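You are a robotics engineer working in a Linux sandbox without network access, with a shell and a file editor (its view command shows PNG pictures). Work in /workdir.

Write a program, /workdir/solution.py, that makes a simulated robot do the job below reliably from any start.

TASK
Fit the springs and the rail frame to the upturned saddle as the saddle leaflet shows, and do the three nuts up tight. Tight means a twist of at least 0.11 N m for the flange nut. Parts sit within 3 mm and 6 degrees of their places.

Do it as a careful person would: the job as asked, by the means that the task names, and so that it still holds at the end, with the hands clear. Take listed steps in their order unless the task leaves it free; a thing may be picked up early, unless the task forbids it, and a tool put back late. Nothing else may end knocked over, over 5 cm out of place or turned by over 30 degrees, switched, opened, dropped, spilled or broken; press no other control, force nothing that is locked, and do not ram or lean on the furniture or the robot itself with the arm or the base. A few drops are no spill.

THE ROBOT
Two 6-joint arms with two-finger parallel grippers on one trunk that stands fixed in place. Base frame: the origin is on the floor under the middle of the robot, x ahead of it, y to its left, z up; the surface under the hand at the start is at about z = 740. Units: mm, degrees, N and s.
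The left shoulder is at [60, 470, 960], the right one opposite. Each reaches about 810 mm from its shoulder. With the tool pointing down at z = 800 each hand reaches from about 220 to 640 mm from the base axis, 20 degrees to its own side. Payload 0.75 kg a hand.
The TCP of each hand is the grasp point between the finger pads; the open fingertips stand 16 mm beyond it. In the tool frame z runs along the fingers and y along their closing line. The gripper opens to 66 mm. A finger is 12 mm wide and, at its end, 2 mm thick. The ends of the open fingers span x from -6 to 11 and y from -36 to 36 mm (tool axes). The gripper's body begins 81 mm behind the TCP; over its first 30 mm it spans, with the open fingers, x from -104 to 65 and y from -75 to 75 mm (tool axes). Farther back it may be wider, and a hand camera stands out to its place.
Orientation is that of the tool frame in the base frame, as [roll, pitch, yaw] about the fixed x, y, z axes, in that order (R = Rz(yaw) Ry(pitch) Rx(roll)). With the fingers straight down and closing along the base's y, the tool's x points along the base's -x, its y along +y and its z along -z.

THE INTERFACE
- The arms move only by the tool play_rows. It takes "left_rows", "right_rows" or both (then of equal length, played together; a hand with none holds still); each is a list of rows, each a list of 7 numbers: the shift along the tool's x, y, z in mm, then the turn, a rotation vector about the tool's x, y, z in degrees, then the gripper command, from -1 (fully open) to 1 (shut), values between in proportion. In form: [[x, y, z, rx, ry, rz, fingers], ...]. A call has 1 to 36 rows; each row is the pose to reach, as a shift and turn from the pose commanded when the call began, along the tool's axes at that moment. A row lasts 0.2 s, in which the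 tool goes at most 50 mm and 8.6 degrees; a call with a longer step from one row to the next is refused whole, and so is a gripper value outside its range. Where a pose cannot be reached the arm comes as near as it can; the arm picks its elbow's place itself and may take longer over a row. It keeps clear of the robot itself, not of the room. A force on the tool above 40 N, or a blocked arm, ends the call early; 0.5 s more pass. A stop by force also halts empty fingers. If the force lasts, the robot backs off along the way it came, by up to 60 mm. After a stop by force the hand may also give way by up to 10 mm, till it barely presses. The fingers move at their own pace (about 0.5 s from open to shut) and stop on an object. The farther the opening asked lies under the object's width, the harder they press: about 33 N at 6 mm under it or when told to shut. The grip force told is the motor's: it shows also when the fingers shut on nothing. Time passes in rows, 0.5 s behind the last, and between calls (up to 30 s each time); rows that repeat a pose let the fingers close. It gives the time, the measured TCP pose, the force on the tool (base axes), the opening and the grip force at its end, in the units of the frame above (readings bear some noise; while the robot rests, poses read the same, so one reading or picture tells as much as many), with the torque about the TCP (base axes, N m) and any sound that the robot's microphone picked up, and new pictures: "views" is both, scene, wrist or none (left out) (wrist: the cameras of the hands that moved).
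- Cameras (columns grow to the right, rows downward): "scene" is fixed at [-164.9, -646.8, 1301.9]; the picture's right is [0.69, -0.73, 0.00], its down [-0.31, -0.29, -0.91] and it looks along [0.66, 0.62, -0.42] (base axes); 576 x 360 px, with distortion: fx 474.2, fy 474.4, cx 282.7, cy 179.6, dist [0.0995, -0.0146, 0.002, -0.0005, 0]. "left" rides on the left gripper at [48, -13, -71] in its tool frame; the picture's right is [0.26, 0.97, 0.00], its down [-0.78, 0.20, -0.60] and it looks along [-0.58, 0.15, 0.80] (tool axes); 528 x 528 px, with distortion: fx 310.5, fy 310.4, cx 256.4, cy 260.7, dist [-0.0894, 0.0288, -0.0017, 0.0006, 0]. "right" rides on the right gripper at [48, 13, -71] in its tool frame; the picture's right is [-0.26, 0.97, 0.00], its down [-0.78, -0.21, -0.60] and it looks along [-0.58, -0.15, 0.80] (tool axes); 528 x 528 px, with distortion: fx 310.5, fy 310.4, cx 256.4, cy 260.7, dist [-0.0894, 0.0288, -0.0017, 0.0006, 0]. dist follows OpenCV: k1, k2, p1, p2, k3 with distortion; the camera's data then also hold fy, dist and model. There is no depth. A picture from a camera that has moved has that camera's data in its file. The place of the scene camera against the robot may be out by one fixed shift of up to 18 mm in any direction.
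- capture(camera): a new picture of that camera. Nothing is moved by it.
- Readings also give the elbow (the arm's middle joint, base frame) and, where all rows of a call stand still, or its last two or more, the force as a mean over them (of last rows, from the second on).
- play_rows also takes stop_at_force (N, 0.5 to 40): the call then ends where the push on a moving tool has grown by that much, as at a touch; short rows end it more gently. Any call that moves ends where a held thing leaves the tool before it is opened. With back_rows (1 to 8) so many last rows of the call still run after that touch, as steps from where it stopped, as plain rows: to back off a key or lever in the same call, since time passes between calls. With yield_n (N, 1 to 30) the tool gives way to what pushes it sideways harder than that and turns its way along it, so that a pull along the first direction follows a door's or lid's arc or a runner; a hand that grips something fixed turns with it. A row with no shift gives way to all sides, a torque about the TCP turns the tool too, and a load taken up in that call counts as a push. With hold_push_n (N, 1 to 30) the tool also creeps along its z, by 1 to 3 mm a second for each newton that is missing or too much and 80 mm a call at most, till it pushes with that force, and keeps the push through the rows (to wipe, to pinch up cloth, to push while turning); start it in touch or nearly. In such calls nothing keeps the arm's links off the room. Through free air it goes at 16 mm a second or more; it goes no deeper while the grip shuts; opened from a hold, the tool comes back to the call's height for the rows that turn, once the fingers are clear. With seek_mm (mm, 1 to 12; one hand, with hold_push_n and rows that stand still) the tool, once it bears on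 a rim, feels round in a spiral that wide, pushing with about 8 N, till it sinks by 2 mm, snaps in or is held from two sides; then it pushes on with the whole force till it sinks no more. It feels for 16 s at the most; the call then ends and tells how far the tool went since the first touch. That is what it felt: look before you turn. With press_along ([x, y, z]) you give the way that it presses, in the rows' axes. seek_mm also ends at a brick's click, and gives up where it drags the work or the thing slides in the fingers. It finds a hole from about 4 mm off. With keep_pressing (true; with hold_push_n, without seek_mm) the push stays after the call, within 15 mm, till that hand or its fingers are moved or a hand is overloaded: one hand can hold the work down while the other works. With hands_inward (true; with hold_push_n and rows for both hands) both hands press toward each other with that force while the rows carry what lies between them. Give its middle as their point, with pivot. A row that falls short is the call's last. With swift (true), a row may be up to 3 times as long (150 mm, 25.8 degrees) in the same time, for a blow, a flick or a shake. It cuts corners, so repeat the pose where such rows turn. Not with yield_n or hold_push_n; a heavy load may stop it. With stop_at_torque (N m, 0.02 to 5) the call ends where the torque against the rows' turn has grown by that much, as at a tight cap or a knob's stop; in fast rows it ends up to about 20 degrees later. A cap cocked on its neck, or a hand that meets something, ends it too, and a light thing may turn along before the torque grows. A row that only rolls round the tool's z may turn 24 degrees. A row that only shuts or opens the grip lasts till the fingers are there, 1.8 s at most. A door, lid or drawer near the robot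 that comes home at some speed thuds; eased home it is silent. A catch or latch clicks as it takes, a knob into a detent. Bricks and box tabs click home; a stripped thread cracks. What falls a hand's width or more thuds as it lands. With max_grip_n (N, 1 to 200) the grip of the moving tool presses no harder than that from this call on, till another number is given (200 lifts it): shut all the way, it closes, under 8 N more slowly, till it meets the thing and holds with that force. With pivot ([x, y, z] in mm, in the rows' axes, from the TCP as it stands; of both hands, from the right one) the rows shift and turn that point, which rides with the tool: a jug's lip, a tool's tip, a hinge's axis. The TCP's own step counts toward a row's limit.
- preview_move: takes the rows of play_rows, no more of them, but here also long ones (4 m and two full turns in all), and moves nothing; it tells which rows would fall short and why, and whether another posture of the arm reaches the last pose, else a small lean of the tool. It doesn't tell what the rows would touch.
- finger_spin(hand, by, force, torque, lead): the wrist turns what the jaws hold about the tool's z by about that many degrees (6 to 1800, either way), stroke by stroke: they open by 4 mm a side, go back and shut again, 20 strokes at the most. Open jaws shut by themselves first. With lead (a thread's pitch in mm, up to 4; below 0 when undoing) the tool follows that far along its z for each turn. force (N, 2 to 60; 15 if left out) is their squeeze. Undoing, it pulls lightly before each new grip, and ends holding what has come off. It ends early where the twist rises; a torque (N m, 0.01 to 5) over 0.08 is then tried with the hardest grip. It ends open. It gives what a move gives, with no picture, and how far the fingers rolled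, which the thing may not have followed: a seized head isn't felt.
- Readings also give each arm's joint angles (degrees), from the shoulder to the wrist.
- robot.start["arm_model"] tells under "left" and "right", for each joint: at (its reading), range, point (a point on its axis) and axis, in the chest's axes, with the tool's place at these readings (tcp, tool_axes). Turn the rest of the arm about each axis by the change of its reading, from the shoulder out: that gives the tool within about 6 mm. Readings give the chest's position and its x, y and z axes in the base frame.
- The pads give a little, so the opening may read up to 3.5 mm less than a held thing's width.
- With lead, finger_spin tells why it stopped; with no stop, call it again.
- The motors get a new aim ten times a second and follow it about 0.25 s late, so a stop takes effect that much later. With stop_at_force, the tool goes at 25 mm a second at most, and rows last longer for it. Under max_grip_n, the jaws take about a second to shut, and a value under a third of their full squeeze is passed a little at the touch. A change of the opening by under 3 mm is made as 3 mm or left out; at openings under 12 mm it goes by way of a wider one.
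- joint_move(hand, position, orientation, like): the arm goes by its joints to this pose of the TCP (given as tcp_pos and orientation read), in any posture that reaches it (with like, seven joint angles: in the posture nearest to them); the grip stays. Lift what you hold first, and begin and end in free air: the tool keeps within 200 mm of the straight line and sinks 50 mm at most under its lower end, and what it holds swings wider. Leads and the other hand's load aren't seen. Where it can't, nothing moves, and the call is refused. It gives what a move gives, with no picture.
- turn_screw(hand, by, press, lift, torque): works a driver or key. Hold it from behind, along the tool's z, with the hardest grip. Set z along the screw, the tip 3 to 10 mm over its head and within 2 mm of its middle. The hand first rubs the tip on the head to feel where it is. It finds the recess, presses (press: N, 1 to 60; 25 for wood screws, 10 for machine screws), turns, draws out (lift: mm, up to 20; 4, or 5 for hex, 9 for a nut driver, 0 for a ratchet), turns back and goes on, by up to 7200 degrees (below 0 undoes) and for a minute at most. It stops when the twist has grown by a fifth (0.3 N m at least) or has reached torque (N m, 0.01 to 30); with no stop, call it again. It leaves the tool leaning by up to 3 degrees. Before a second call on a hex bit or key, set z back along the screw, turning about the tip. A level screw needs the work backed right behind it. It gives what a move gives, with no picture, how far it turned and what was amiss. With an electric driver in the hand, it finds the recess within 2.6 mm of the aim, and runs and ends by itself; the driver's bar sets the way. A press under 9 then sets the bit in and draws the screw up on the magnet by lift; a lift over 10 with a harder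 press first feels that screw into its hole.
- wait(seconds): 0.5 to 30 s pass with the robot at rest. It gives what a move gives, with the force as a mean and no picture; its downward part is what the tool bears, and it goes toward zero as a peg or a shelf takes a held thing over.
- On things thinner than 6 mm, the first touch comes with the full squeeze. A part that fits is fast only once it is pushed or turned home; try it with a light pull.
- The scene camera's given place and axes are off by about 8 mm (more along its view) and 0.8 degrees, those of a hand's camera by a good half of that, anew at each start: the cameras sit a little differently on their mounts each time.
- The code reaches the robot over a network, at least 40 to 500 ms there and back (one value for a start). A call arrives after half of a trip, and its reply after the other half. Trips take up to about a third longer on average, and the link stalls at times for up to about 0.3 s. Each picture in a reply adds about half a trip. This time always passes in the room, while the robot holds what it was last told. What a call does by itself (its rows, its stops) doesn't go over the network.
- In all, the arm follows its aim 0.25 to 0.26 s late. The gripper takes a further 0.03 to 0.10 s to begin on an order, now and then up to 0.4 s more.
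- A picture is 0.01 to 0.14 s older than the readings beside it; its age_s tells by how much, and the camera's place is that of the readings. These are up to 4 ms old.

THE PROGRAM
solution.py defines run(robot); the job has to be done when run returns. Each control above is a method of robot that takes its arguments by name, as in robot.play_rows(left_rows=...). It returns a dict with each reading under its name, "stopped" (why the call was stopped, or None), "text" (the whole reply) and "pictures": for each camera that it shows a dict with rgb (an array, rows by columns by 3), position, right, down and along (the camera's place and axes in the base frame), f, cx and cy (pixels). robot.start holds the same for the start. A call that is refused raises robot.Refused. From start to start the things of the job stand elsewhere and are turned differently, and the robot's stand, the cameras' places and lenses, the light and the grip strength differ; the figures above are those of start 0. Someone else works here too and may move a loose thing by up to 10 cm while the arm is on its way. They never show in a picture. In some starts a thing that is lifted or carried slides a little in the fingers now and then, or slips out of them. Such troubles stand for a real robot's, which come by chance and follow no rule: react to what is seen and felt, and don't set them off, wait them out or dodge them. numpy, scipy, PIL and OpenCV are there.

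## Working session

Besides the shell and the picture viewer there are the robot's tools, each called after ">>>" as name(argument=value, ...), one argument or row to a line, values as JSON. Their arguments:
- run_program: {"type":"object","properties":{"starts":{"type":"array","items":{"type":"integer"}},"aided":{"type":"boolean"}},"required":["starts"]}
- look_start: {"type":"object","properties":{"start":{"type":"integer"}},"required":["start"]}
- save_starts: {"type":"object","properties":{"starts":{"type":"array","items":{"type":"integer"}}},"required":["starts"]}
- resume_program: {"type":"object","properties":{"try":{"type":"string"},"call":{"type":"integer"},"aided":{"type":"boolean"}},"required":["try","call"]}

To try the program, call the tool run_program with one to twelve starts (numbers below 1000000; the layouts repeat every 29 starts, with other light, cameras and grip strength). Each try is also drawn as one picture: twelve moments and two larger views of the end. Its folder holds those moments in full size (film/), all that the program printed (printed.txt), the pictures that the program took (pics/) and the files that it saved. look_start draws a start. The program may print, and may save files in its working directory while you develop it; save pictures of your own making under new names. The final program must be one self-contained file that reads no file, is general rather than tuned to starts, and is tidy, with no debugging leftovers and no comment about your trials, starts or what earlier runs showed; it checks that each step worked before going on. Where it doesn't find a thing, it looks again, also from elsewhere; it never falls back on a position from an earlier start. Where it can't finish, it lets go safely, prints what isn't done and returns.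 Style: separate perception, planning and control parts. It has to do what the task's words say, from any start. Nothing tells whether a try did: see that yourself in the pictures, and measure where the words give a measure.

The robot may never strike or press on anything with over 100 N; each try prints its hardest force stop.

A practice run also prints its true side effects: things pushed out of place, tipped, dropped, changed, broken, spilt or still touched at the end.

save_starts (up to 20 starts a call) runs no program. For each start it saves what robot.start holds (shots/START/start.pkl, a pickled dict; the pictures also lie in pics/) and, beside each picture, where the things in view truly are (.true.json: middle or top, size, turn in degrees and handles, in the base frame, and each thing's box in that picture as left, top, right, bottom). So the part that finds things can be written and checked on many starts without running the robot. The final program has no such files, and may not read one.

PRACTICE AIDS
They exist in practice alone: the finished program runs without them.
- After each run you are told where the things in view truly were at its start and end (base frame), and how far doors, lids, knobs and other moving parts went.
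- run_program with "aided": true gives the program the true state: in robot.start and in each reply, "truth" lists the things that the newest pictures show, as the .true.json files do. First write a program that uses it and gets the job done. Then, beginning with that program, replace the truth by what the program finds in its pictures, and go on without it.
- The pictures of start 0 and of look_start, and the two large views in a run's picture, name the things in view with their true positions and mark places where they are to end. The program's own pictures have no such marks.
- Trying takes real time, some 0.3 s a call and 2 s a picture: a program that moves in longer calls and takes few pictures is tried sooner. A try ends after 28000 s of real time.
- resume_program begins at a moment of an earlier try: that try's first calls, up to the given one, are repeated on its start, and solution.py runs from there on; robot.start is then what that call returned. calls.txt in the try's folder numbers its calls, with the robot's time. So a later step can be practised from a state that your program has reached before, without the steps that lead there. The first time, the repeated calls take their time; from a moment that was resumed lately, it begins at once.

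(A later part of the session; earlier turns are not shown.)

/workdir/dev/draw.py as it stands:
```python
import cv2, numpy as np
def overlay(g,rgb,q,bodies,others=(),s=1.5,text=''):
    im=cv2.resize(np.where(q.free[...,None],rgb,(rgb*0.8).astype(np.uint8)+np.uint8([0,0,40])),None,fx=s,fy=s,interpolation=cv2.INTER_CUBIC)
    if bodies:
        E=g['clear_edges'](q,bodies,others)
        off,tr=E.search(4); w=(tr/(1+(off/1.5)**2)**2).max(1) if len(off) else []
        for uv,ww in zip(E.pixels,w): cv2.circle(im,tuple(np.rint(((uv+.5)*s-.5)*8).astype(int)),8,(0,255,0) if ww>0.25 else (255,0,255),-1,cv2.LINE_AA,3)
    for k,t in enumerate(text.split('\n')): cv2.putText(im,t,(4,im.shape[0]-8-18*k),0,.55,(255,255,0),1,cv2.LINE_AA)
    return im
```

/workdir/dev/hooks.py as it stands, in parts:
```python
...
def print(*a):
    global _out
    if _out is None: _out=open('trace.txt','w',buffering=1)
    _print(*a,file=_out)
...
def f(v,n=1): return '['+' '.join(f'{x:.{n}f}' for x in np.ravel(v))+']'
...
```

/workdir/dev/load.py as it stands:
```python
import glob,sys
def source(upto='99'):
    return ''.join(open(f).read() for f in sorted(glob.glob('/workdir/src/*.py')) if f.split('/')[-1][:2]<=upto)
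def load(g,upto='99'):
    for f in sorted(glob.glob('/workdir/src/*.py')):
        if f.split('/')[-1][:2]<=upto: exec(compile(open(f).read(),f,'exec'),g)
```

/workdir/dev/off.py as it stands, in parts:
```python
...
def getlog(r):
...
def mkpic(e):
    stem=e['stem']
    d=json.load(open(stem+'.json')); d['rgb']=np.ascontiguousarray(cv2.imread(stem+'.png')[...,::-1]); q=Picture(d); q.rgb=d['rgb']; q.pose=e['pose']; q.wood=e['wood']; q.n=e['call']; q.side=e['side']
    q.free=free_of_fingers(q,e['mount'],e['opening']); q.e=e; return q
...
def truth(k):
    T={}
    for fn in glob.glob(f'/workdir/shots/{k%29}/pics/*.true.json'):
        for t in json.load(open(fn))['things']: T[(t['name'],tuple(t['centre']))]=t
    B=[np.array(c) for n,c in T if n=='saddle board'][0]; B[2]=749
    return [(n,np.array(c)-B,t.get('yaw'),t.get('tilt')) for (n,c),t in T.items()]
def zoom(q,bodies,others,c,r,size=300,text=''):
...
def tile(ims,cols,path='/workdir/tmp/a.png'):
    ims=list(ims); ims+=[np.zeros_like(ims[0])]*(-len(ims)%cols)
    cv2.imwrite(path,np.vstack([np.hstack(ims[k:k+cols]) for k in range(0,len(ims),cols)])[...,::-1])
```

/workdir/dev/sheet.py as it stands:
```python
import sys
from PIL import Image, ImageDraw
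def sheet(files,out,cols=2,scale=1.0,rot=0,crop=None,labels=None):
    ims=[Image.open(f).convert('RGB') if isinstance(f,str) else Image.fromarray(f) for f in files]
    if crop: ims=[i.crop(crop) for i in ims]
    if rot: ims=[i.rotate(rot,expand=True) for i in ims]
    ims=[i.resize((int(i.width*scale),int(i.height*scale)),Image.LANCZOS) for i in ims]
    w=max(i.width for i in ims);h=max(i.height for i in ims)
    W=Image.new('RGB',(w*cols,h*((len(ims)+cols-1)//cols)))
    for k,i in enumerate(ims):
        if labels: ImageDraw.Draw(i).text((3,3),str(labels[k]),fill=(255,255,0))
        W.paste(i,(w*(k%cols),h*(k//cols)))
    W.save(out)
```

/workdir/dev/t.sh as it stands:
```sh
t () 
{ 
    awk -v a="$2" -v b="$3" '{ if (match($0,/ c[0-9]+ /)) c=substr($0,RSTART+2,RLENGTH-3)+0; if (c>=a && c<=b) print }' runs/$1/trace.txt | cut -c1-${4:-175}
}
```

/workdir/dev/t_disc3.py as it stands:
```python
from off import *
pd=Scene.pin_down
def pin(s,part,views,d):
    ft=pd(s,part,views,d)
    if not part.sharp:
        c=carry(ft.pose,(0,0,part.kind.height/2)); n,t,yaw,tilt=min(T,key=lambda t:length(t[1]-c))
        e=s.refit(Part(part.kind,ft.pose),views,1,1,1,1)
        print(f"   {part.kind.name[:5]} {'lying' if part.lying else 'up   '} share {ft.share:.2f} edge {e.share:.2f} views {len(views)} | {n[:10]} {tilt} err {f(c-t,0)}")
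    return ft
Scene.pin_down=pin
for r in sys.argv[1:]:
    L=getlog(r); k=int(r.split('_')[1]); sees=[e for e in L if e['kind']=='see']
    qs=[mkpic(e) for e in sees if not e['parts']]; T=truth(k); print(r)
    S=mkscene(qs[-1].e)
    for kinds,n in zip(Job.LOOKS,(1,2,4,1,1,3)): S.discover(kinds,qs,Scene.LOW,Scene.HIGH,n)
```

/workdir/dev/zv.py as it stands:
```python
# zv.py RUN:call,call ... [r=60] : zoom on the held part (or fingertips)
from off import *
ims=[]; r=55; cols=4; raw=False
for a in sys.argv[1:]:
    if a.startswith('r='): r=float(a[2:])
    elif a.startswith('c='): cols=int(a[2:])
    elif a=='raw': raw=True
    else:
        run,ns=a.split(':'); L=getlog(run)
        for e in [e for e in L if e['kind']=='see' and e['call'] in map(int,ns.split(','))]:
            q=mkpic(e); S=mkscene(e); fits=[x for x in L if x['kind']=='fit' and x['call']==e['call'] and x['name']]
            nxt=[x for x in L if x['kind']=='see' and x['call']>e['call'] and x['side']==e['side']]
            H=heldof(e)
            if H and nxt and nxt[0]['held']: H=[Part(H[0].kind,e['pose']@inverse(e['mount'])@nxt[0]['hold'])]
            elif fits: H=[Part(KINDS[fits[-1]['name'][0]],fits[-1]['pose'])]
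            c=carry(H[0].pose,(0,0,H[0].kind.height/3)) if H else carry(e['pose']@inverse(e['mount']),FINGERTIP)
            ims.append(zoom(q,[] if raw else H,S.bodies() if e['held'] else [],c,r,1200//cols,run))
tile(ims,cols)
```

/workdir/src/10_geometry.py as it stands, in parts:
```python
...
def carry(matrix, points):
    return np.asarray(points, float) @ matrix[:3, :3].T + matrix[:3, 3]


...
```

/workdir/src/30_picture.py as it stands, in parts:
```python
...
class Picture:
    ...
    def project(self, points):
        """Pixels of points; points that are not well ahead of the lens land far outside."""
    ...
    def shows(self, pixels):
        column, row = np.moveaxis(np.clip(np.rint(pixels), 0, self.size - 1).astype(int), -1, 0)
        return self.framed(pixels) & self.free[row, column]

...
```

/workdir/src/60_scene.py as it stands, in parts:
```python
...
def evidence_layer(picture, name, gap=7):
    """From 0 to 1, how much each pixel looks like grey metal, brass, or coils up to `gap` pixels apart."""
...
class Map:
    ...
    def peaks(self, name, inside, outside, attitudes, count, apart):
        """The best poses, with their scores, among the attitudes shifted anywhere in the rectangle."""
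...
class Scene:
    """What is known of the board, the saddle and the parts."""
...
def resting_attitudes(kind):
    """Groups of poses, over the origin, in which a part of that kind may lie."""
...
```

```bash
cd /workdir && source dev/t.sh; t 023_start83 54 110 170 | grep -v "see#" | head -120
```

```text
  l c54 t148 rt246 tip [35.1 78.1 148.9] err [-0.8 0.8 -3.2 0.5 0.4 0.1] q [-46 -27 32 -12 48 14] F [4 -6 -1] tw -0.05 op 39.1
    fit(<genexpr>) #54 share 0.41 n 136 d [-0.2 -0.1 0.0 -0.1 0.1 -0.1] at [34.1 79.7 114.3] tilt [0.3 -0.7]
    fit(<genexpr>) #54 share 0.44 n 137 d [0.0 0.0 -4.6 0.0 -0.1 0.0] at [34.3 79.8 109.7] tilt [0.1 -0.8]
    IN HAND True hold [0.1 -0.3 0.3 0.4 0.0 -0.3] miss [0.7 -0.1 -88.0 -0.7 -0.3 -0.1]
  _dip [11.1]
  l c55 t151 rt250 tip [34.3 78.0 139.2] err [-0.2 -0.3 0.7 -0.2 -0.1 -0.2] q [-46 -26 33 -12 48 14] F [5 -6 -1] tw -0.02 op 39.1
    fit(<genexpr>) #55 share 0.44 n 135 d [-0.1 -0.1 0.1 -0.0 0.1 -0.0] at [33.1 80.6 103.8] tilt [0.8 -1.2]
    fit(<genexpr>) #55 share 0.46 n 137 d [-0.0 0.0 -4.7 0.0 -0.1 0.1] at [33.2 80.7 99.1] tilt [0.6 -1.3]
    IN HAND True hold [0.0 -0.3 0.3 0.4 0.0 -0.3] miss [1.9 -0.5 -77.5 -1.2 -0.8 0.1]
  _thread [6.0]
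  _align [10.5, 1.2]
  l c56 t154 rt255 tip [36.3 77.6 71.1] err [-0.7 0.2 -0.9 0.2 -0.1 -0.0] q [-46 -22 39 -16 36 18] F [-0 1 -2] tw -0.03 op 39.1
    fit(<genexpr>) #56 share 0.47 n 126 d [-0.2 -0.1 0.2 0.0 -0.0 0.0] at [35.7 79.7 36.1] tilt [-0.3 -0.2]
    fit(<genexpr>) #56 share 0.48 n 127 d [-0.2 -0.1 0.4 0.0 -0.1 0.1] at [35.7 79.7 36.3] tilt [-0.3 -0.2]
    IN HAND True hold [-0.1 -0.3 0.1 0.2 0.0 -0.3] miss [-0.6 0.4 -9.8 -0.2 0.3 -0.3]
  _dip [12.8]
  l c57 t157 rt261 tip [35.3 79.0 62.4] err [0.5 -0.9 3.9 -0.3 -0.2 -0.0] q [-46 -21 39 -16 36 18] F [-2 3 -1] tw -0.01 op 39.1
    fit(<genexpr>) #57 share 0.50 n 127 d [-0.1 -0.1 0.1 0.0 -0.1 0.0] at [34.0 80.9 27.0] tilt [0.2 -0.7]
    fit(<genexpr>) #57 share 0.50 n 127 d [-0.2 -0.1 0.3 0.0 -0.1 0.0] at [34.0 80.9 27.2] tilt [0.2 -0.7]
    IN HAND True hold [-0.1 -0.3 0.1 0.1 -0.0 -0.3] miss [0.8 -0.3 -0.7 -0.7 -0.2 -0.3]
  _lower [4.0]
  _let_go []
  l c58 t159 rt269 tip [34.8 78.0 62.3] err [-0.4 -0.9 0.2 -0.1 0.0 -0.2] q [-46 -21 39 -16 36 18] F [7 -8 -2] tw -0.08 op 39.1
  set_opening 51.0 c59 t160 rt270 -> 51.3 gf 0.0
  l c60 t162 rt272 tip [35.3 77.9 95.3] err [0.4 -0.3 -2.0 -0.1 -0.1 0.0] q [-46 -24 37 -15 40 17] F [5 -6 -1] tw -0.08 op 51.3
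    fit(find_on_saddle) #60 share 0.62 n 143 d [-0.6 -1.0 -0.7 0.2 0.5 -0.0] at [34.2 79.0 25.6] tilt [0.7 -0.9]
  ON SADDLE large spring [-0.6 -1.0 -0.7 0.2 0.5 -0.0]
STEP fit large spring on the near stud c60 t162 rt273
PLAN large spring left cost 7.1+2.7 pitch 42->50 yaw 165->-105 from [163.7 115.4 19.8] to [-85.2 79.9 26.3]
  l c61 t177 rt296 tip [124.0 134.8 75.3] err [1.2 -0.8 3.2 -0.4 -0.2 0.2] q [-40 -20 37 -7 32 161] F [10 -8 -0] tw -0.06 op 66.1
  l c63 t186 rt305 tip [107.4 151.6 35.1] err [16.4 -9.2 2.8 11.8 -77.4 -82.7] q [-33 -8 17 -30 56 -27] F [-8 4 1] tw -0.06 op 50.9 STOPPED
SAY c63 t186 rt305 Setback: the left arm was stopped on its way.
JOB recover c63 t186 rt305
  l c64 t189 rt307 tip [106.9 153.4 121.4] err [-0.3 1.6 -13.5 0.8 1.2 0.4] q [-33 -19 22 -29 58 -29] F [6 -4 -2] tw 0.05 op 50.9
  jump l c65 t190 rt308 tip [107.2 153.5 121.3] err [0.3 0.1 -0.1 -0.1 -0.2 -0.0]
STEP fit large spring on the near stud c65 t190 rt308
JOB survey c65 t190 rt308
  l c66 t194 rt311 tip [-153.0 182.9 204.4] err [0.2 0.2 -0.6 0.1 -0.2 -0.0] q [-57 -47 50 -1 89 -4] F [7 -9 2] tw -0.04 op 66.1
  l c67 t197 rt314 tip [-9.1 207.2 182.2] err [0.0 -0.2 -0.3 0.0 0.1 -0.1] q [-43 -42 47 -1 72 -4] F [4 -3 1] tw 0.02 op 66.1
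  l c68 t200 rt317 tip [17.3 342.5 204.3] err [0.3 0.3 -0.8 0.0 0.0 0.2] q [-31 -44 45 -1 91 -4] F [10 -6 2] tw 0.00 op 66.1
  l c69 t203 rt320 tip [-152.0 359.7 209.3] err [0.6 -0.2 -0.4 -0.1 0.0 -0.0] q [-42 -71 85 -1 82 -4] F [6 -5 3] tw 0.04 op 66.1
  l c70 t207 rt323 tip [103.4 215.3 85.1] err [0.3 0.6 3.9 0.1 -0.2 0.1] q [-30 -21 31 -25 62 50] F [-4 3 0] tw 0.03 op 66.1
  l c71 t211 rt326 tip [-186.4 511.7 242.7] err [-0.0 0.5 -0.3 0.1 0.1 0.1] q [-22 -96 107 -1 81 -25] F [-0 0 -2] tw 0.02 op 66.1
  r c72 t214 rt330 tip [-156.1 -94.2 207.7] err [-1.4 -2.0 -0.3 -0.3 0.2 -0.1] q [43 -74 90 -2 77 1] F [-2 -2 -2] tw 0.01 op 65.7
  r c73 t217 rt333 tip [23.7 -73.8 203.6] err [-0.8 -0.9 0.3 -0.1 0.1 0.1] q [31 -46 49 -2 86 0] F [-2 -1 -1] tw -0.01 op 65.7
  r c74 t220 rt335 tip [23.2 -248.7 206.3] err [-0.2 -0.0 -1.9 0.0 0.4 -0.2] q [11 -56 64 -1 85 1] F [1 0 -1] tw 0.02 op 65.7
  r c75 t223 rt338 tip [-146.1 -304.4 207.2] err [0.7 0.1 -1.1 0.0 -0.0 0.1] q [6 -89 108 -1 74 1] F [4 0 0] tw -0.03 op 65.7
  FOUND rail frame [-49.9 -328.1 15.3] [-8 8 -83]
  FOUND large spring [153.7 108.7 19.8] [-101 42 101]
  FOUND upper spring cup [-95.0 329.8 4.0] [0 0 0]
  FOUND upper spring cup [-19.8 329.9 4.0] [0 -0 0]
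  FOUND cross brace [70.8 285.2 9.0] [0 -0 90]
  FOUND nose spring [-165.1 371.3 2.8] [-108 33 108]
  FOUND flange nut [75.7 -177.0 8.0] [0 -0 4]
  FOUND flange nut [75.8 -239.3 8.0] [0 0 -1]
  FOUND flange nut [75.2 -301.2 8.0] [0 0 -0]
  r c76 t242 rt366 tip [-173.7 -242.7 239.0] err [-0.5 -0.9 -2.0 -0.1 0.4 0.2] q [21 -96 108 -1 77 20] F [4 1 1] tw 0.00 op 65.7
PLAN large spring left cost 5.5+4.0 pitch 52->40 yaw -28->165 from [153.7 108.7 19.8] to [-85.2 79.6 26.3]
  l c77 t248 rt371 tip [120.4 141.9 69.9] err [-0.9 1.7 -2.8 0.5 0.2 0.4] q [-35 -22 44 -44 26 30] F [-7 4 -1] tw 0.05 op 66.1
  l c78 t250 rt373 tip [121.1 139.5 37.1] err [-0.1 -0.6 1.4 0.1 -0.2 0.0] q [-35 -17 43 -51 24 37] F [-1 -1 -0] tw 0.03 op 50.9
  l c79 t252 rt375 tip [121.4 141.3 17.3] err [0.1 1.2 -0.4 0.2 0.1 0.1] q [-35 -15 42 -53 23 40] F [-6 3 0] tw 0.06 op 50.9
  set_opening 0 c80 t254 rt377 -> 0.0 gf 21.5
SAY c80 t254 rt377 Setback: the large spring is not held rightly.
JOB recover c80 t254 rt377
  set_opening 14.0 c81 t255 rt377 -> 14.1 gf 0.1
  l c82 t258 rt380 tip [120.9 141.7 130.3] err [-0.8 0.4 -4.4 0.0 0.4 0.1] q [-35 -27 42 -36 31 21] F [-6 3 -2] tw 0.04 op 14.1
STEP fit large spring on the near stud c82 t258 rt380
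JOB survey c82 t258 rt380
  l c83 t262 rt383 tip [-154.3 183.2 205.0] err [-0.9 0.7 0.2 -0.0 0.1 -0.2] q [-57 -47 50 -1 89 -4] F [-3 4 -2] tw -0.02 op 65.7
  l c84 t265 rt386 tip [-9.1 207.8 181.3] err [0.5 0.3 -1.1 0.2 0.1 0.0] q [-44 -42 47 -1 72 -4] F [-1 1 -1] tw 0.01 op 65.7
  l c85 t268 rt388 tip [16.8 343.1 204.4] err [0.2 0.8 -0.8 0.1 0.2 -0.1] q [-31 -44 45 -1 91 -4] F [3 -2 1] tw 0.00 op 65.7
  l c86 t271 rt391 tip [-152.3 359.9 209.4] err [0.7 -0.3 -0.5 0.1 -0.0 0.0] q [-42 -71 85 -1 82 -4] F [4 -4 1] tw -0.01 op 65.7
  l c87 t275 rt394 tip [100.3 218.9 83.2] err [-1.0 0.1 2.1 0.1 0.0 0.1] q [-30 -23 34 -26 61 50] F [-7 3 -0] tw 0.05 op 65.7
  l c88 t279 rt397 tip [-186.9 511.7 243.5] err [0.4 -0.1 -0.3 -0.1 0.1 -0.2] q [-22 -96 107 -1 81 -25] F [1 -0 -1] tw -0.02 op 65.7
  r c89 t282 rt401 tip [-155.8 -92.9 207.7] err [-1.3 -0.8 -0.5 -0.2 0.0 -0.1] q [43 -74 90 -2 77 1] F [1 0 -0] tw -0.03 op 65.7
  r c90 t285 rt403 tip [24.6 -72.0 205.2] err [-0.0 0.6 1.9 0.2 -0.2 -0.1] q [31 -46 48 -2 86 1] F [9 5 3] tw 0.05 op 65.7
  r c91 t288 rt406 tip [24.2 -248.1 206.1] err [0.4 0.6 -1.8 -0.1 0.2 0.1] q [11 -56 64 -1 85 1] F [-1 -0 -2] tw -0.01 op 65.7
  r c92 t291 rt410 tip [-146.7 -304.5 207.1] err [0.3 0.1 -1.2 0.0 0.2 0.3] q [6 -89 108 -1 75 0] F [9 1 2] tw 0.01 op 65.7
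  FOUND rail frame [-49.9 -328.1 15.4] [-8 8 -83]
  FOUND large spring [166.2 107.4 19.8] [-103 39 103]
  FOUND upper spring cup [-95.1 329.9 4.0] [-0 0 -0]
  FOUND upper spring cup [-19.9 330.0 4.0] [0 0 0]
  FOUND cross brace [70.8 285.2 9.0] [0 0 90]
  FOUND nose spring [-165.3 371.1 2.8] [-107 34 107]
  FOUND flange nut [75.6 -239.1 8.0] [-0 -0 0]
  FOUND flange nut [75.6 -177.1 8.0] [-0 -0 5]
  FOUND flange nut [75.0 -301.5 8.0] [-0 -0 -0]
  r c93 t314 rt446 tip [-173.9 -242.1 237.6] err [-0.6 -0.3 -2.9 -0.1 0.4 0.0] q [21 -96 108 -1 76 21] F [3 0 -2] tw 0.02 op 65.7
PLAN large spring left cost 7.9+3.9 pitch 52->40 yaw -24->165 from [166.2 107.4 19.8] to [-85.3 79.6 26.3]
  l c94 t320 rt450 tip [130.5 136.5 71.9] err [-1.4 -0.3 -0.9 0.1 0.3 -0.1] q [-36 -20 40 -37 26 21] F [-12 7 1] tw 0.02 op 65.7
  l c95 t322 rt452 tip [132.1 136.6 36.0] err [0.0 -0.2 0.2 0.2 -0.1 -0.0] q [-36 -15 39 -42 23 26] F [-4 2 0] tw -0.07 op 50.9
  l c96 t324 rt454 tip [131.7 136.6 18.5] err [-0.3 -0.2 0.7 0.1 0.1 0.1] q [-36 -13 38 -44 22 28] F [-4 3 1] tw 0.10 op 50.9
  set_opening 0 c97 t325 rt463 -> 0.0 gf 21.5
SAY c97 t325 rt463 Setback: the large spring is not held rightly.
JOB recover c97 t325 rt463
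  set_opening 14.0 c98 t326 rt474 -> 14.1 gf 0.1
  l c99 t330 rt476 tip [131.9 135.9 131.9] err [-0.5 -0.6 -3.1 -0.1 -0.0 -0.3] q [-36 -25 38 -30 31 13] F [12 -8 -1] tw -0.06 op 14.1
STEP fit large spring on the near stud c99 t330 rt476
JOB survey c99 t330 rt476
  l c100 t334 rt480 tip [-152.9 182.5 204.2] err [0.4 -0.0 -0.7 0.0 0.1 -0.3] q [-57 -47 49 -1 89 -4] F [1 -0 -0] tw -0.00 op 66.1
  l c101 t336 rt482 tip [-9.4 207.8 182.6] err [0.1 0.7 0.2 -0.0 0.1 0.2] q [-44 -42 47 -1 72 -4] F [0 0 0] tw -0.03 op 66.1
  l c102 t339 rt485 tip [15.7 342.5 202.7] err [-0.9 0.2 -2.3 0.1 0.2 0.2] q [-31 -44 45 -1 91 -5] F [7 -3 0] tw -0.03 op 66.1
  l c103 t342 rt488 tip [-153.6 360.1 209.5] err [-0.2 -0.2 -0.2 -0.0 -0.0 0.1] q [-42 -71 86 -1 82 -4] F [1 0 -2] tw -0.00 op 66.1
  l c104 t346 rt491 tip [109.9 214.4 81.2] err [-1.6 -0.9 0.1 0.1 -0.1 -0.1] q [-30 -19 26 -25 64 48] F [-13 7 -2] tw -0.05 op 66.1
  l c105 t351 rt495 tip [-187.2 510.9 242.4] err [0.1 -0.4 -1.1 0.2 0.2 -0.1] q [-22 -96 107 -1 81 -25] F [3 -1 1] tw 0.00 op 66.1
  r c106 t354 rt497 tip [-155.4 -93.4 208.1] err [-0.7 -1.3 -0.0 -0.2 -0.0 -0.1] q [43 -74 90 -2 77 1] F [-2 -2 -1] tw -0.03 op 65.7
  r c107 t357 rt500 tip [24.3 -73.5 203.3] err [-0.2 -0.7 0.1 -0.0 0.2 -0.2] q [31 -46 48 -2 86 1] F [-3 -1 -2] tw -0.03 op 65.7
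  r c108 t360 rt503 tip [23.7 -249.5 207.1] err [0.2 -0.7 -0.9 0.0 -0.0 0.0] q [11 -56 65 -1 85 0] F [4 1 -0] tw -0.03 op 65.7
  r c109 t363 rt505 tip [-145.3 -304.0 207.1] err [1.6 0.5 -1.2 0.0 0.1 0.1] q [6 -89 107 -1 74 0] F [7 0 1] tw -0.03 op 65.7
  FOUND rail frame [-50.0 -328.1 15.5] [-8 8 -83]
  FOUND large spring [226.1 89.9 10.8] [-118 18 118]
  FOUND upper spring cup [-95.1 329.9 4.0] [0 0 -0]
  FOUND upper spring cup [-19.9 330.0 4.0] [0 0 0]
  FOUND cross brace [70.8 285.2 9.0] [-0 -0 90]
  FOUND nose spring [-187.4 389.2 -9.0] [-0 0 -0]
  FOUND flange nut [75.7 -177.0 8.0] [-0 -0 3]
  FOUND flange nut [75.8 -239.3 8.0] [0 -0 -1]
  FOUND flange nut [74.9 -301.4 8.0] [-0 0 -3]
SAY c109 t363 rt532 Setback: the large spring cannot be reached.
JOB recover c109 t363 rt532
```

```bash
cd /workdir && source dev/t.sh; t 023_start79 44 54 170 | grep -v "see#" | head -50; python3 dev/zv.py 023_79:48,49,51,52,55,66 r=90 c=3
```

```text
  r c44 t143 rt266 tip [-187.8 49.3 8.9] err [1.2 0.4 1.3 0.1 -0.2 0.3] q [40 -41 96 61 49 99] F [-2 -0 1] tw 0.08 op 50.8
  r c45 t145 rt267 tip [-187.6 49.3 8.9] err [1.3 0.5 1.3 0.0 -0.1 0.0] q [40 -41 96 61 49 99] F [1 0 -0] tw -0.03 op 50.8
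  set_opening 0 c46 t146 rt269 -> 37.8 gf 33.1
  r c47 t149 rt272 tip [-188.1 48.0 36.9] err [-0.9 -1.1 -2.1 -0.2 -0.0 0.2] q [40 -46 97 58 51 103] F [4 3 -3] tw 0.04 op 37.8
    fit(<genexpr>) #47 share 0.11 n 111 d [-0.0 0.2 -0.0 -0.0 -0.0 -0.0] at [-182.2 83.8 38.2] tilt [-8.4 -56.7]
    fit(<genexpr>) #47 share 0.15 n 115 d [-0.1 -0.0 4.9 -0.0 -0.0 -0.0] at [-182.3 83.6 43.1] tilt [-8.4 -56.7]
    IN HAND hold [-1.6 0.0 1.8 0.0 -0.2 0.4]
  r c49 t159 rt284 tip [32.2 79.4 163.8] err [-1.2 -1.2 -2.7 -0.4 0.2 0.1] q [25 -30 46 61 74 -98] F [-9 -4 -1] tw -0.02 op 37.8
  _thread [85.9]
  _align [90.4, 1.2]
  r c50 t161 rt287 tip [34.4 80.0 150.2] err [0.0 -0.9 -2.5 -0.6 -0.0 -0.1] q [25 -28 46 62 74 -100] F [-8 -4 -1] tw 0.00 op 37.8
    fit(<genexpr>) #50 share 0.09 n 111 d [-0.0 0.1 -0.2 0.0 0.0 -0.0] at [34.2 79.0 113.7] tilt [0.0 0.4]
    fit(<genexpr>) #50 share 0.22 n 112 d [0.1 0.0 6.8 -0.1 0.0 0.1] at [34.4 78.9 120.7] tilt [0.1 0.5]
    IN HAND True hold [-1.6 0.0 1.8 0.0 -0.2 0.4] miss [-0.4 0.4 -87.6 0.4 -0.0 -0.1]
  r c51 t163 rt290 tip [33.7 80.8 149.9] err [-0.4 -0.2 -2.8 -0.3 0.0 0.0] q [25 -28 46 62 73 -100] F [-1 1 -2] tw -0.01 op 37.8
    fit(<genexpr>) #51 share 0.09 n 110 d [-0.0 0.1 -0.2 0.0 -0.0 -0.0] at [34.3 79.4 113.8] tilt [-0.0 0.2]
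    fit(<genexpr>) #51 share 0.23 n 112 d [0.1 0.0 6.5 -0.1 0.0 0.1] at [34.4 79.3 120.5] tilt [0.0 0.3]
    IN HAND True hold [-1.6 0.0 1.8 0.0 -0.2 0.4] miss [-0.5 -0.1 -87.6 0.3 0.0 0.0]
  r c52 t165 rt293 tip [33.7 81.1 152.3] err [-0.4 0.1 -0.5 -0.1 -0.1 0.1] q [25 -28 46 62 74 -100] F [8 4 -2] tw 0.07 op 37.8
    fit(<genexpr>) #52 share 0.08 n 111 d [0.0 0.1 -0.2 0.0 0.0 -0.0] at [34.3 79.6 115.9] tilt [-0.1 0.1]
    fit(<genexpr>) #52 share 0.23 n 112 d [0.1 -0.0 6.6 -0.1 0.1 0.1] at [34.4 79.6 122.6] tilt [-0.0 0.2]
    IN HAND True hold [-1.6 0.0 1.8 0.0 -0.2 0.4] miss [-0.5 -0.3 -89.7 0.1 0.1 -0.1]
  _dip [12.8]
  r c53 t168 rt297 tip [32.2 80.1 138.4] err [-0.2 -0.3 -1.0 -0.0 0.1 0.0] q [25 -27 46 62 74 -100] F [6 2 -2] tw 0.03 op 37.8
    fit(<genexpr>) #53 share 0.09 n 110 d [-0.0 0.0 -0.1 0.0 -0.0 -0.0] at [32.1 78.3 102.1] tilt [1.1 0.7]
    fit(<genexpr>) #53 share 0.21 n 112 d [0.1 -0.0 6.4 -0.0 0.0 0.0] at [32.2 78.2 108.6] tilt [1.1 0.7]
    IN HAND False hold [-1.6 0.0 1.8 0.0 -0.2 0.4] miss [1.5 1.0 -75.9 0.7 -1.1 -0.1]
  r c54 t171 rt301 tip [31.8 79.5 152.6] err [-0.4 -0.5 -3.7 -0.3 0.3 0.0] q [25 -28 45 61 75 -98] F [-1 -0 -3] tw -0.07 op 37.8
  _align [90.4, 1.2]
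```

View /workdir/tmp/a.png

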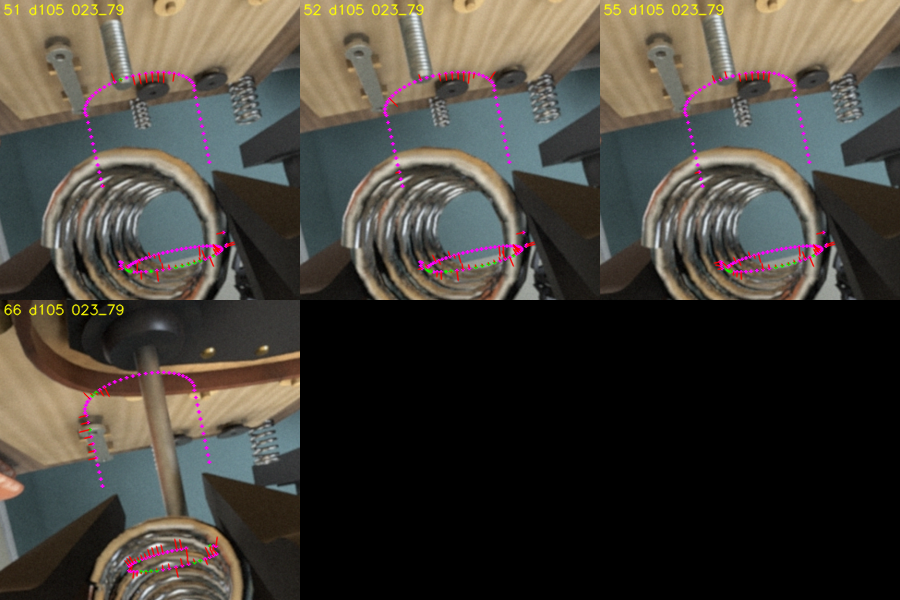

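```bash
cd /workdir && cat dev/off.py; python3 dev/t_disc3.py 023_79 023_83 2>&1 | tail -40
```

```text
import sys,time,pickle,json,glob; sys.path.insert(0,'/workdir/dev')
import load; load.load(globals(),'99')
from draw import overlay
from sheet import sheet
from hooks import f
np.set_printoptions(precision=2,suppress=True,linewidth=200)
KINDS={k.name:k for k in (LOWER_CUP,UPPER_CUP,LARGE_SPRING,NOSE_SPRING,FRAME,BRACE,NUT)}
def rundir(r): return sorted(glob.glob(f'/workdir/runs/{r}*'))[-1] if '_' not in r else '/workdir/runs/%s_start%s'%tuple(r.split('_'))
def getlog(r):
    d=rundir(r); fh=open(d+'/log.pkl','rb'); out=[]
    while True:
        try: out.append(pickle.load(fh))
        except Exception: break
    calls=[e['call'] for e in out if e['kind']=='call' and e['args'].get('views')]
    files=sorted(glob.glob(d+'/pics/*t.png'),key=lambda p:int(p.split('/')[-1].split('_')[0]))[-len(calls):]
    M=dict(zip(calls,files))
    for e in out: e['stem']=M.get(e['call'],'')[:-4]
    return out
def mkpic(e):
    stem=e['stem']
    d=json.load(open(stem+'.json')); d['rgb']=np.ascontiguousarray(cv2.imread(stem+'.png')[...,::-1]); q=Picture(d); q.rgb=d['rgb']; q.pose=e['pose']; q.wood=e['wood']; q.n=e['call']; q.side=e['side']
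    q.free=free_of_fingers(q,e['mount'],e['opening']); q.e=e; return q
def mkscene(e):
    S=Scene(); S.saddle.pose=e['saddle']
    for n,P,fitted in e['parts']:
        p=Part(KINDS[n],P); (S.fitted if fitted else S.loose).append(p)
        if fitted: p.place=inverse(S.saddle.pose)@P
    return S
def heldof(e): return [Part(KINDS[e['held']],e['pose']@inverse(e['mount'])@e['hold'])] if e['held'] else []
def pics(r,ns=None): return [mkpic(e) for e in getlog(r) if e['kind']=='see' and (ns is None or e['call'] in ns)]
def truth(k):
    T={}
    for fn in glob.glob(f'/workdir/shots/{k%29}/pics/*.true.json'):
        for t in json.load(open(fn))['things']: T[(t['name'],tuple(t['centre']))]=t
    B=[np.array(c) for n,c in T if n=='saddle board'][0]; B[2]=749
    return [(n,np.array(c)-B,t.get('yaw'),t.get('tilt')) for (n,c),t in T.items()]
def zoom(q,bodies,others,c,r,size=300,text=''):
    d=length(q.eye-c); u=q.project(np.array(c,float)); s=size/(2*310*r/d)
    M=np.array([[s,0,size/2-s*u[0]],[0,s,size/2-s*u[1]]]); im=cv2.warpAffine(q.rgb,M,(size,size),flags=cv2.INTER_CUBIC)
    if bodies:
        E=clear_edges(q,bodies,others); off,tr=E.search(4)
        for k in range(len(off)):
            w=tr[k]/(1+(off[k]/1.5)**2)**2; p=M@np.r_[E.pixels[k],1]
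            cv2.circle(im,tuple(np.rint(p*8).astype(int)),10,(0,255,0) if w.max()>.25 else (255,0,255),-1,cv2.LINE_AA,3)
            if tr[k,0]>0.3: cv2.line(im,tuple(np.rint(p*8).astype(int)),tuple(np.rint(M@np.r_[E.pixels[k]+off[k,0]*E.across[k],1]*8).astype(int)),(255,0,0),1,cv2.LINE_AA,3)
    cv2.putText(im,f'{q.n} d{d:.0f} {text}',(3,14),0,.45,(255,255,0),1,cv2.LINE_AA); return im
def tile(ims,cols,path='/workdir/tmp/a.png'):
    ims=list(ims); ims+=[np.zeros_like(ims[0])]*(-len(ims)%cols)
    cv2.imwrite(path,np.vstack([np.hstack(ims[k:k+cols]) for k in range(0,len(ims),cols)])[...,::-1])
023_79
   large up    share 0.78 edge 0.79 views 1 | large coil 0 err [-0 0 0]
   large up    share 0.43 edge 0.44 views 1 | large coil 0 err [-1 -2 0]
   large up    share 0.43 edge 0.44 views 1 | large coil 0 err [-1 -2 0]
   large lying share 0.49 edge 0.16 views 1 | large coil 0 err [-5 -7 -10]
   large lying share 0.49 edge 0.16 views 1 | large coil 0 err [-5 -7 -10]
   large lying share 0.09 edge 0.11 views 1 | large coil 0 err [-6 4 -10]
   nose  up    share 0.60 edge 0.62 views 2 | small nose 0 err [0 1 0]
   nose  lying share 0.52 edge 0.00 views 1 | large coil 0 err [-8 -4 -18]
   nose  lying share 0.27 edge 0.03 views 1 | large coil 0 err [9 -25 -18]
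023_83
   large up    share 0.69 edge 0.70 views 3 | large coil 0 err [0 2 0]
   large up    share 0.18 edge 0.18 views 1 | small nose 90 err [-5 -8 19]
   large up    share 0.25 edge 0.26 views 1 | small nose 90 err [11 6 23]
   large lying share 0.59 edge 0.30 views 3 | large coil 0 err [9 4 -10]
   large lying share 0.59 edge 0.30 views 3 | large coil 0 err [8 3 -10]
   large lying share 0.50 edge 0.14 views 3 | large coil 0 err [5 -2 -10]
   nose  up    share 0.38 edge 0.38 views 1 | small nose 90 err [-5 8 9]
   nose  up    share 0.33 edge 0.32 views 1 | small nose 90 err [6 -3 9]
   nose  lying share 0.60 edge 0.53 views 1 | small nose 90 err [-0 1 1]
   nose  lying share 0.60 edge 0.53 views 1 | small nose 90 err [-0 1 1]
```

```bash
cd /workdir && cat > dev/t_sp.py <<'EOF'
from off import *
ims=[]
for r in sys.argv[1:]:
    L=getlog(r); k=int(r.split('_')[1]); sees=[e for e in L if e['kind']=='see']
    qs=[mkpic(e) for e in sees if not e['parts']]; T=truth(k); print(r)
    M=Map(qs,Scene.LOW,Scene.HIGH)
    for kind in (LARGE_SPRING,NOSE_SPRING):
        for att in resting_attitudes(kind):
            print(kind.name,[(round(s,2),f(carry(w,(0,0,kind.height/2)),0)) for s,w in M.peaks(kind.evidence,kind.inside,kind.outside,att,7,kind.radius/2+8)])
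    for n,c,y,t in T:
        if 'coil' in n or 'nose' in n:
            print(n,c,t)
            for q in qs:
                if q.shows(q.project(c)):
                    ims.append(zoom(q,[],[],c,60,150))
                    rgb=q.rgb; q.rgb=np.repeat((evidence_layer(q,'coil')*255).astype(np.uint8)[...,None],3,2); ims.append(zoom(q,[],[],c,60,150)); q.rgb=rgb
tile(ims,8)
EOF
python3 dev/t_sp.py 023_83 023_79
```

```text
023_83
large spring [(0.56, '[133 336 30]'), (0.5, '[-189 376 30]'), (0.5, '[-175 390 30]'), (0.49, '[133 132 30]'), (0.28, '[151 344 21]'), (0.25, '[115 334 30]'), (0.24, '[147 120 21]')]
large spring [(0.36, '[149 342 17]'), (0.32, '[131 338 17]'), (0.31, '[147 122 17]'), (0.27, '[117 326 17]'), (0.27, '[131 132 17]'), (0.25, '[-173 400 17]'), (0.25, '[-209 388 17]')]
nose spring [(0.77, '[-187 386 11]'), (0.71, '[-175 378 11]'), (0.43, '[129 132 20]'), (0.42, '[-127 -334 11]'), (0.4, '[125 332 20]'), (0.38, '[137 346 11]'), (0.33, '[139 328 11]')]
nose spring [(0.53, '[-181 382 9]'), (0.36, '[-193 390 9]'), (0.33, '[135 126 9]'), (0.33, '[-167 380 9]'), (0.31, '[131 338 9]'), (0.29, '[-223 -206 9]'), (0.27, '[-165 364 9]')]
large coil spring [135. 334.  30.] 0
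large coil spring [132. 131.  30.] 0
small nose spring [-182.  382.    2.] 90
023_79
large spring [(0.58, '[-163 388 30]'), (0.44, '[-181 60 21]'), (0.3, '[-181 40 21]'), (0.26, '[-219 -92 21]'), (0.25, '[-195 390 21]'), (0.24, '[-185 412 21]'), (0.24, '[-185 366 30]')]
large spring [(0.32, '[-181 44 17]'), (0.29, '[-183 64 17]'), (0.26, '[-169 392 17]'), (0.24, '[-197 34 17]'), (0.24, '[-169 30 17]'), (0.23, '[-153 378 17]'), (0.22, '[-167 74 17]')]
nose spring [(0.59, '[-183 68 20]'), (0.49, '[-9 394 20]'), (0.48, '[-187 54 11]'), (0.36, '[-193 40 20]'), (0.34, '[-171 394 20]'), (0.33, '[-165 376 11]'), (0.33, '[-175 42 11]')]
nose spring [(0.4, '[-183 52 9]'), (0.35, '[-183 74 9]'), (0.32, '[-169 30 9]'), (0.31, '[-193 62 9]'), (0.28, '[-225 -90 9]'), (0.27, '[-193 40 9]'), (0.26, '[-173 380 9]')]
large coil spring [-163.  388.   21.] 0
large coil spring [-178.   55.   21.] 0
small nose spring [ -8. 394.  11.] 0
```

View /workdir/tmp/a.png

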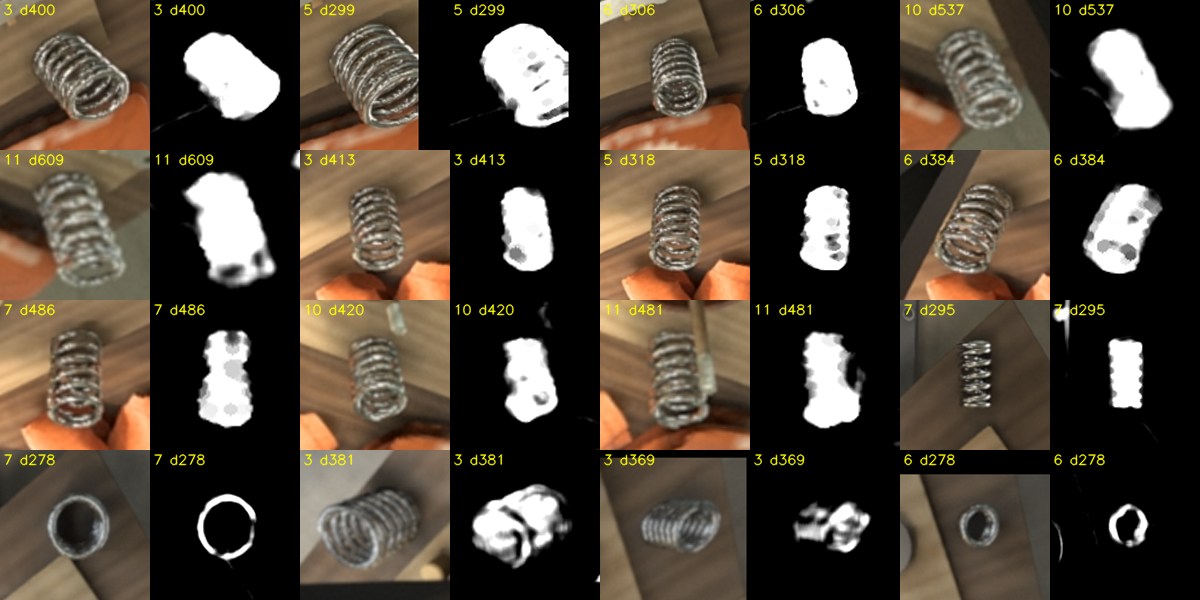

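```bash
cd /workdir && for d in runs/0{2}*; do :; done; for d in runs/*; do [ -f $d/trace.txt ] || continue; awk -v d=$d '/^PLAN|^STROKES/{p=$0} /left the tool/{print d, substr(p,1,40), "|", substr($0,1,60)}' $d/trace.txt; done; grep -l "left the tool" runs/*/calls.txt runs/*/printed.txt 2>/dev/null | tr '\n' ' '; echo; grep -h SAY runs/022*/trace.txt runs/020*/trace.txt | cut -c1-120
```

```text
runs/010_start0  |    TEXT {'views': 'wrist'} stopped in row 9 (left hand): the
runs/015_start9 PLAN flange nut right cost 2.3 pitch 5 y |    TEXT {'swift': False, 'stop_at_torque': 0.25} stopped in 
runs/015_start9 PLAN flange nut right cost 2.3 pitch 5 y |    TEXT {'swift': False, 'stop_at_torque': 0.4} stopped in r
runs/015_start9 PLAN flange nut right cost 2.3 pitch 5 y |    TEXT {'swift': False, 'stop_at_torque': 0.6} stopped in r
runs/015_start9 PLAN flange nut right cost 2.3 pitch 5 y |    TEXT {'swift': False, 'stop_at_torque': 1.0} stopped in r
runs/015_start9 PLAN flange nut right cost 2.3 pitch 5 y |    TEXT {'swift': False, 'stop_at_torque': 2.0} stopped in r
runs/016_start9 PLAN flange nut right cost 2.3 pitch 5 y |    TEXT {'swift': True, 'stop_at_torque': 0.13} stopped in r
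runs/016_start9 PLAN flange nut right cost 1.3 pitch 25  |    TEXT {} stopped in row 2 (right hand): the held thing lef
runs/020_start7 PLAN nose spring left cost 2.4+2.0 pitch |    c109 TEXT {'views': 'wrist'} stopped in row 8 (left hand)
runs/022_start39 PLAN rail frame right cost 0.5+1.4 pitch |    c140 TEXT {} stopped in row 9 (right hand): the held thin
runs/022_start51 STROKES right pitch 24 120..60 cost 10.7 |    c408 TEXT {'swift': True, 'stop_at_torque': 0.13} stopped
runs/022_start54 PLAN nose spring left cost 1.5+2.3 pitch |    c160 TEXT {} stopped in row 7 (left hand): the held thing
runs/022_start54 STROKES right pitch 27 122..62 cost 11.2 |    c478 TEXT {'swift': True, 'stop_at_torque': 0.13} stopped
runs/022_start60 STROKES right pitch 24 120..60 cost 10.5 |    c431 TEXT {} stopped in row 2 (right hand): the held thin

SAY c105 t276 rt411 Setback: the nose spring is not where it was.
SAY c452 t1224 rt2914 The saddle is assembled and its three nuts are tight.
SAY c172 t454 rt972 Setback: the nose spring does not go onto its stud.
SAY c230 t637 rt1336 Setback: the nose spring is not held rightly.
SAY c236 t658 rt1354 Setback: the board is not where it was.
SAY c301 t909 rt1631 Setback: the nose spring on the nose stud is not seen in its place.
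SAY c328 t995 rt1765 Setback: the rail frame is not seen in its place.
SAY c585 t1782 rt3520 The saddle is assembled and its three nuts are tight.
SAY c140 t423 rt656 Setback: the right arm was stopped on its way.
SAY c423 t1366 rt2967 The saddle is assembled and its three nuts are tight.
SAY c114 t295 rt470 Setback: the large spring does not go onto its stud.
SAY c449 t1253 rt2466 The saddle is assembled and its three nuts are tight.
SAY c400 t1313 rt3008 Setback: a flange nut is stuck above its seat.
SAY c425 t1376 rt3121 The saddle is assembled and its three nuts are tight.
SAY c128 t388 rt617 Setback: the nose spring is not held rightly.
SAY c141 t447 rt686 Setback: the nose spring is not where it was.
SAY c160 t518 rt759 Setback: the left arm was stopped on its way.
SAY c470 t1533 rt3094 Setback: a flange nut is stuck above its seat.
SAY c491 t1592 rt3180 The saddle is assembled and its three nuts are tight.
SAY c412 t1159 rt2830 Setback: a flange nut is stuck above its seat.
SAY c474 t1268 rt3026 The saddle is assembled and its three nuts are tight.
SAY c514 t1498 rt3336 The saddle is assembled and its three nuts are tight.
SAY c362 t1052 rt2147 The saddle is assembled and its three nuts are tight.
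SAY c23 t84 rt149 Setback: the lower spring cup is not held rightly.
SAY c97 t333 rt420 Setback: the lower spring cup cannot be found.
SAY c127 t439 rt527 Setback: the lower spring cup cannot be found.
SAY c156 t543 rt635 Setback: the lower spring cup cannot be found.
SAY c186 t649 rt750 Setback: the lower spring cup cannot be found.
SAY c216 t758 rt868 Setback: the lower spring cup cannot be found.
SAY c245 t862 rt981 Setback: the lower spring cup cannot be found.
SAY c275 t975 rt1101 Setback: the lower spring cup cannot be found.
SAY c305 t1080 rt1202 Setback: the lower spring cup cannot be found.
SAY c307 t1087 rt1206 Not done: the lower spring cup on the near stud is not fitted; the large spring on the far stud is
SAY c342 t1004 rt2094 The saddle is assembled and its three nuts are tight.
SAY c199 t562 rt1032 Setback: the flange nut is not held rightly.
SAY c464 t1337 rt2984 The saddle is assembled and its three nuts are tight.
SAY c103 t324 rt490 Setback: the right arm was stopped on its way.
SAY c115 t378 rt547 Setback: the right arm was stopped on its way.
SAY c127 t433 rt602 Setback: the right arm was stopped on its way.
SAY c139 t487 rt656 Setback: the right arm was stopped on its way.
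SAY c151 t541 rt707 Setback: the right arm was stopped on its way.
SAY c163 t596 rt764 Setback: the right arm was stopped on its way.
SAY c175 t651 rt822 Setback: the right arm was stopped on its way.
SAY c188 t709 rt883 Setback: the left arm was stopped on its way.
SAY c191 t720 rt891 Not done: the nose spring on the nose stud is not fitted; the rail frame is not fitted; the cross br
SAY c109 t316 rt462 Setback: the left arm was stopped on its way.
SAY c192 t540 rt792 Setback: the board is not where it was.
SAY c206 t583 rt834 Setback: the flange nut is not where it was.
SAY c454 t1352 rt2757 The saddle is assembled and its three nuts are tight.
```

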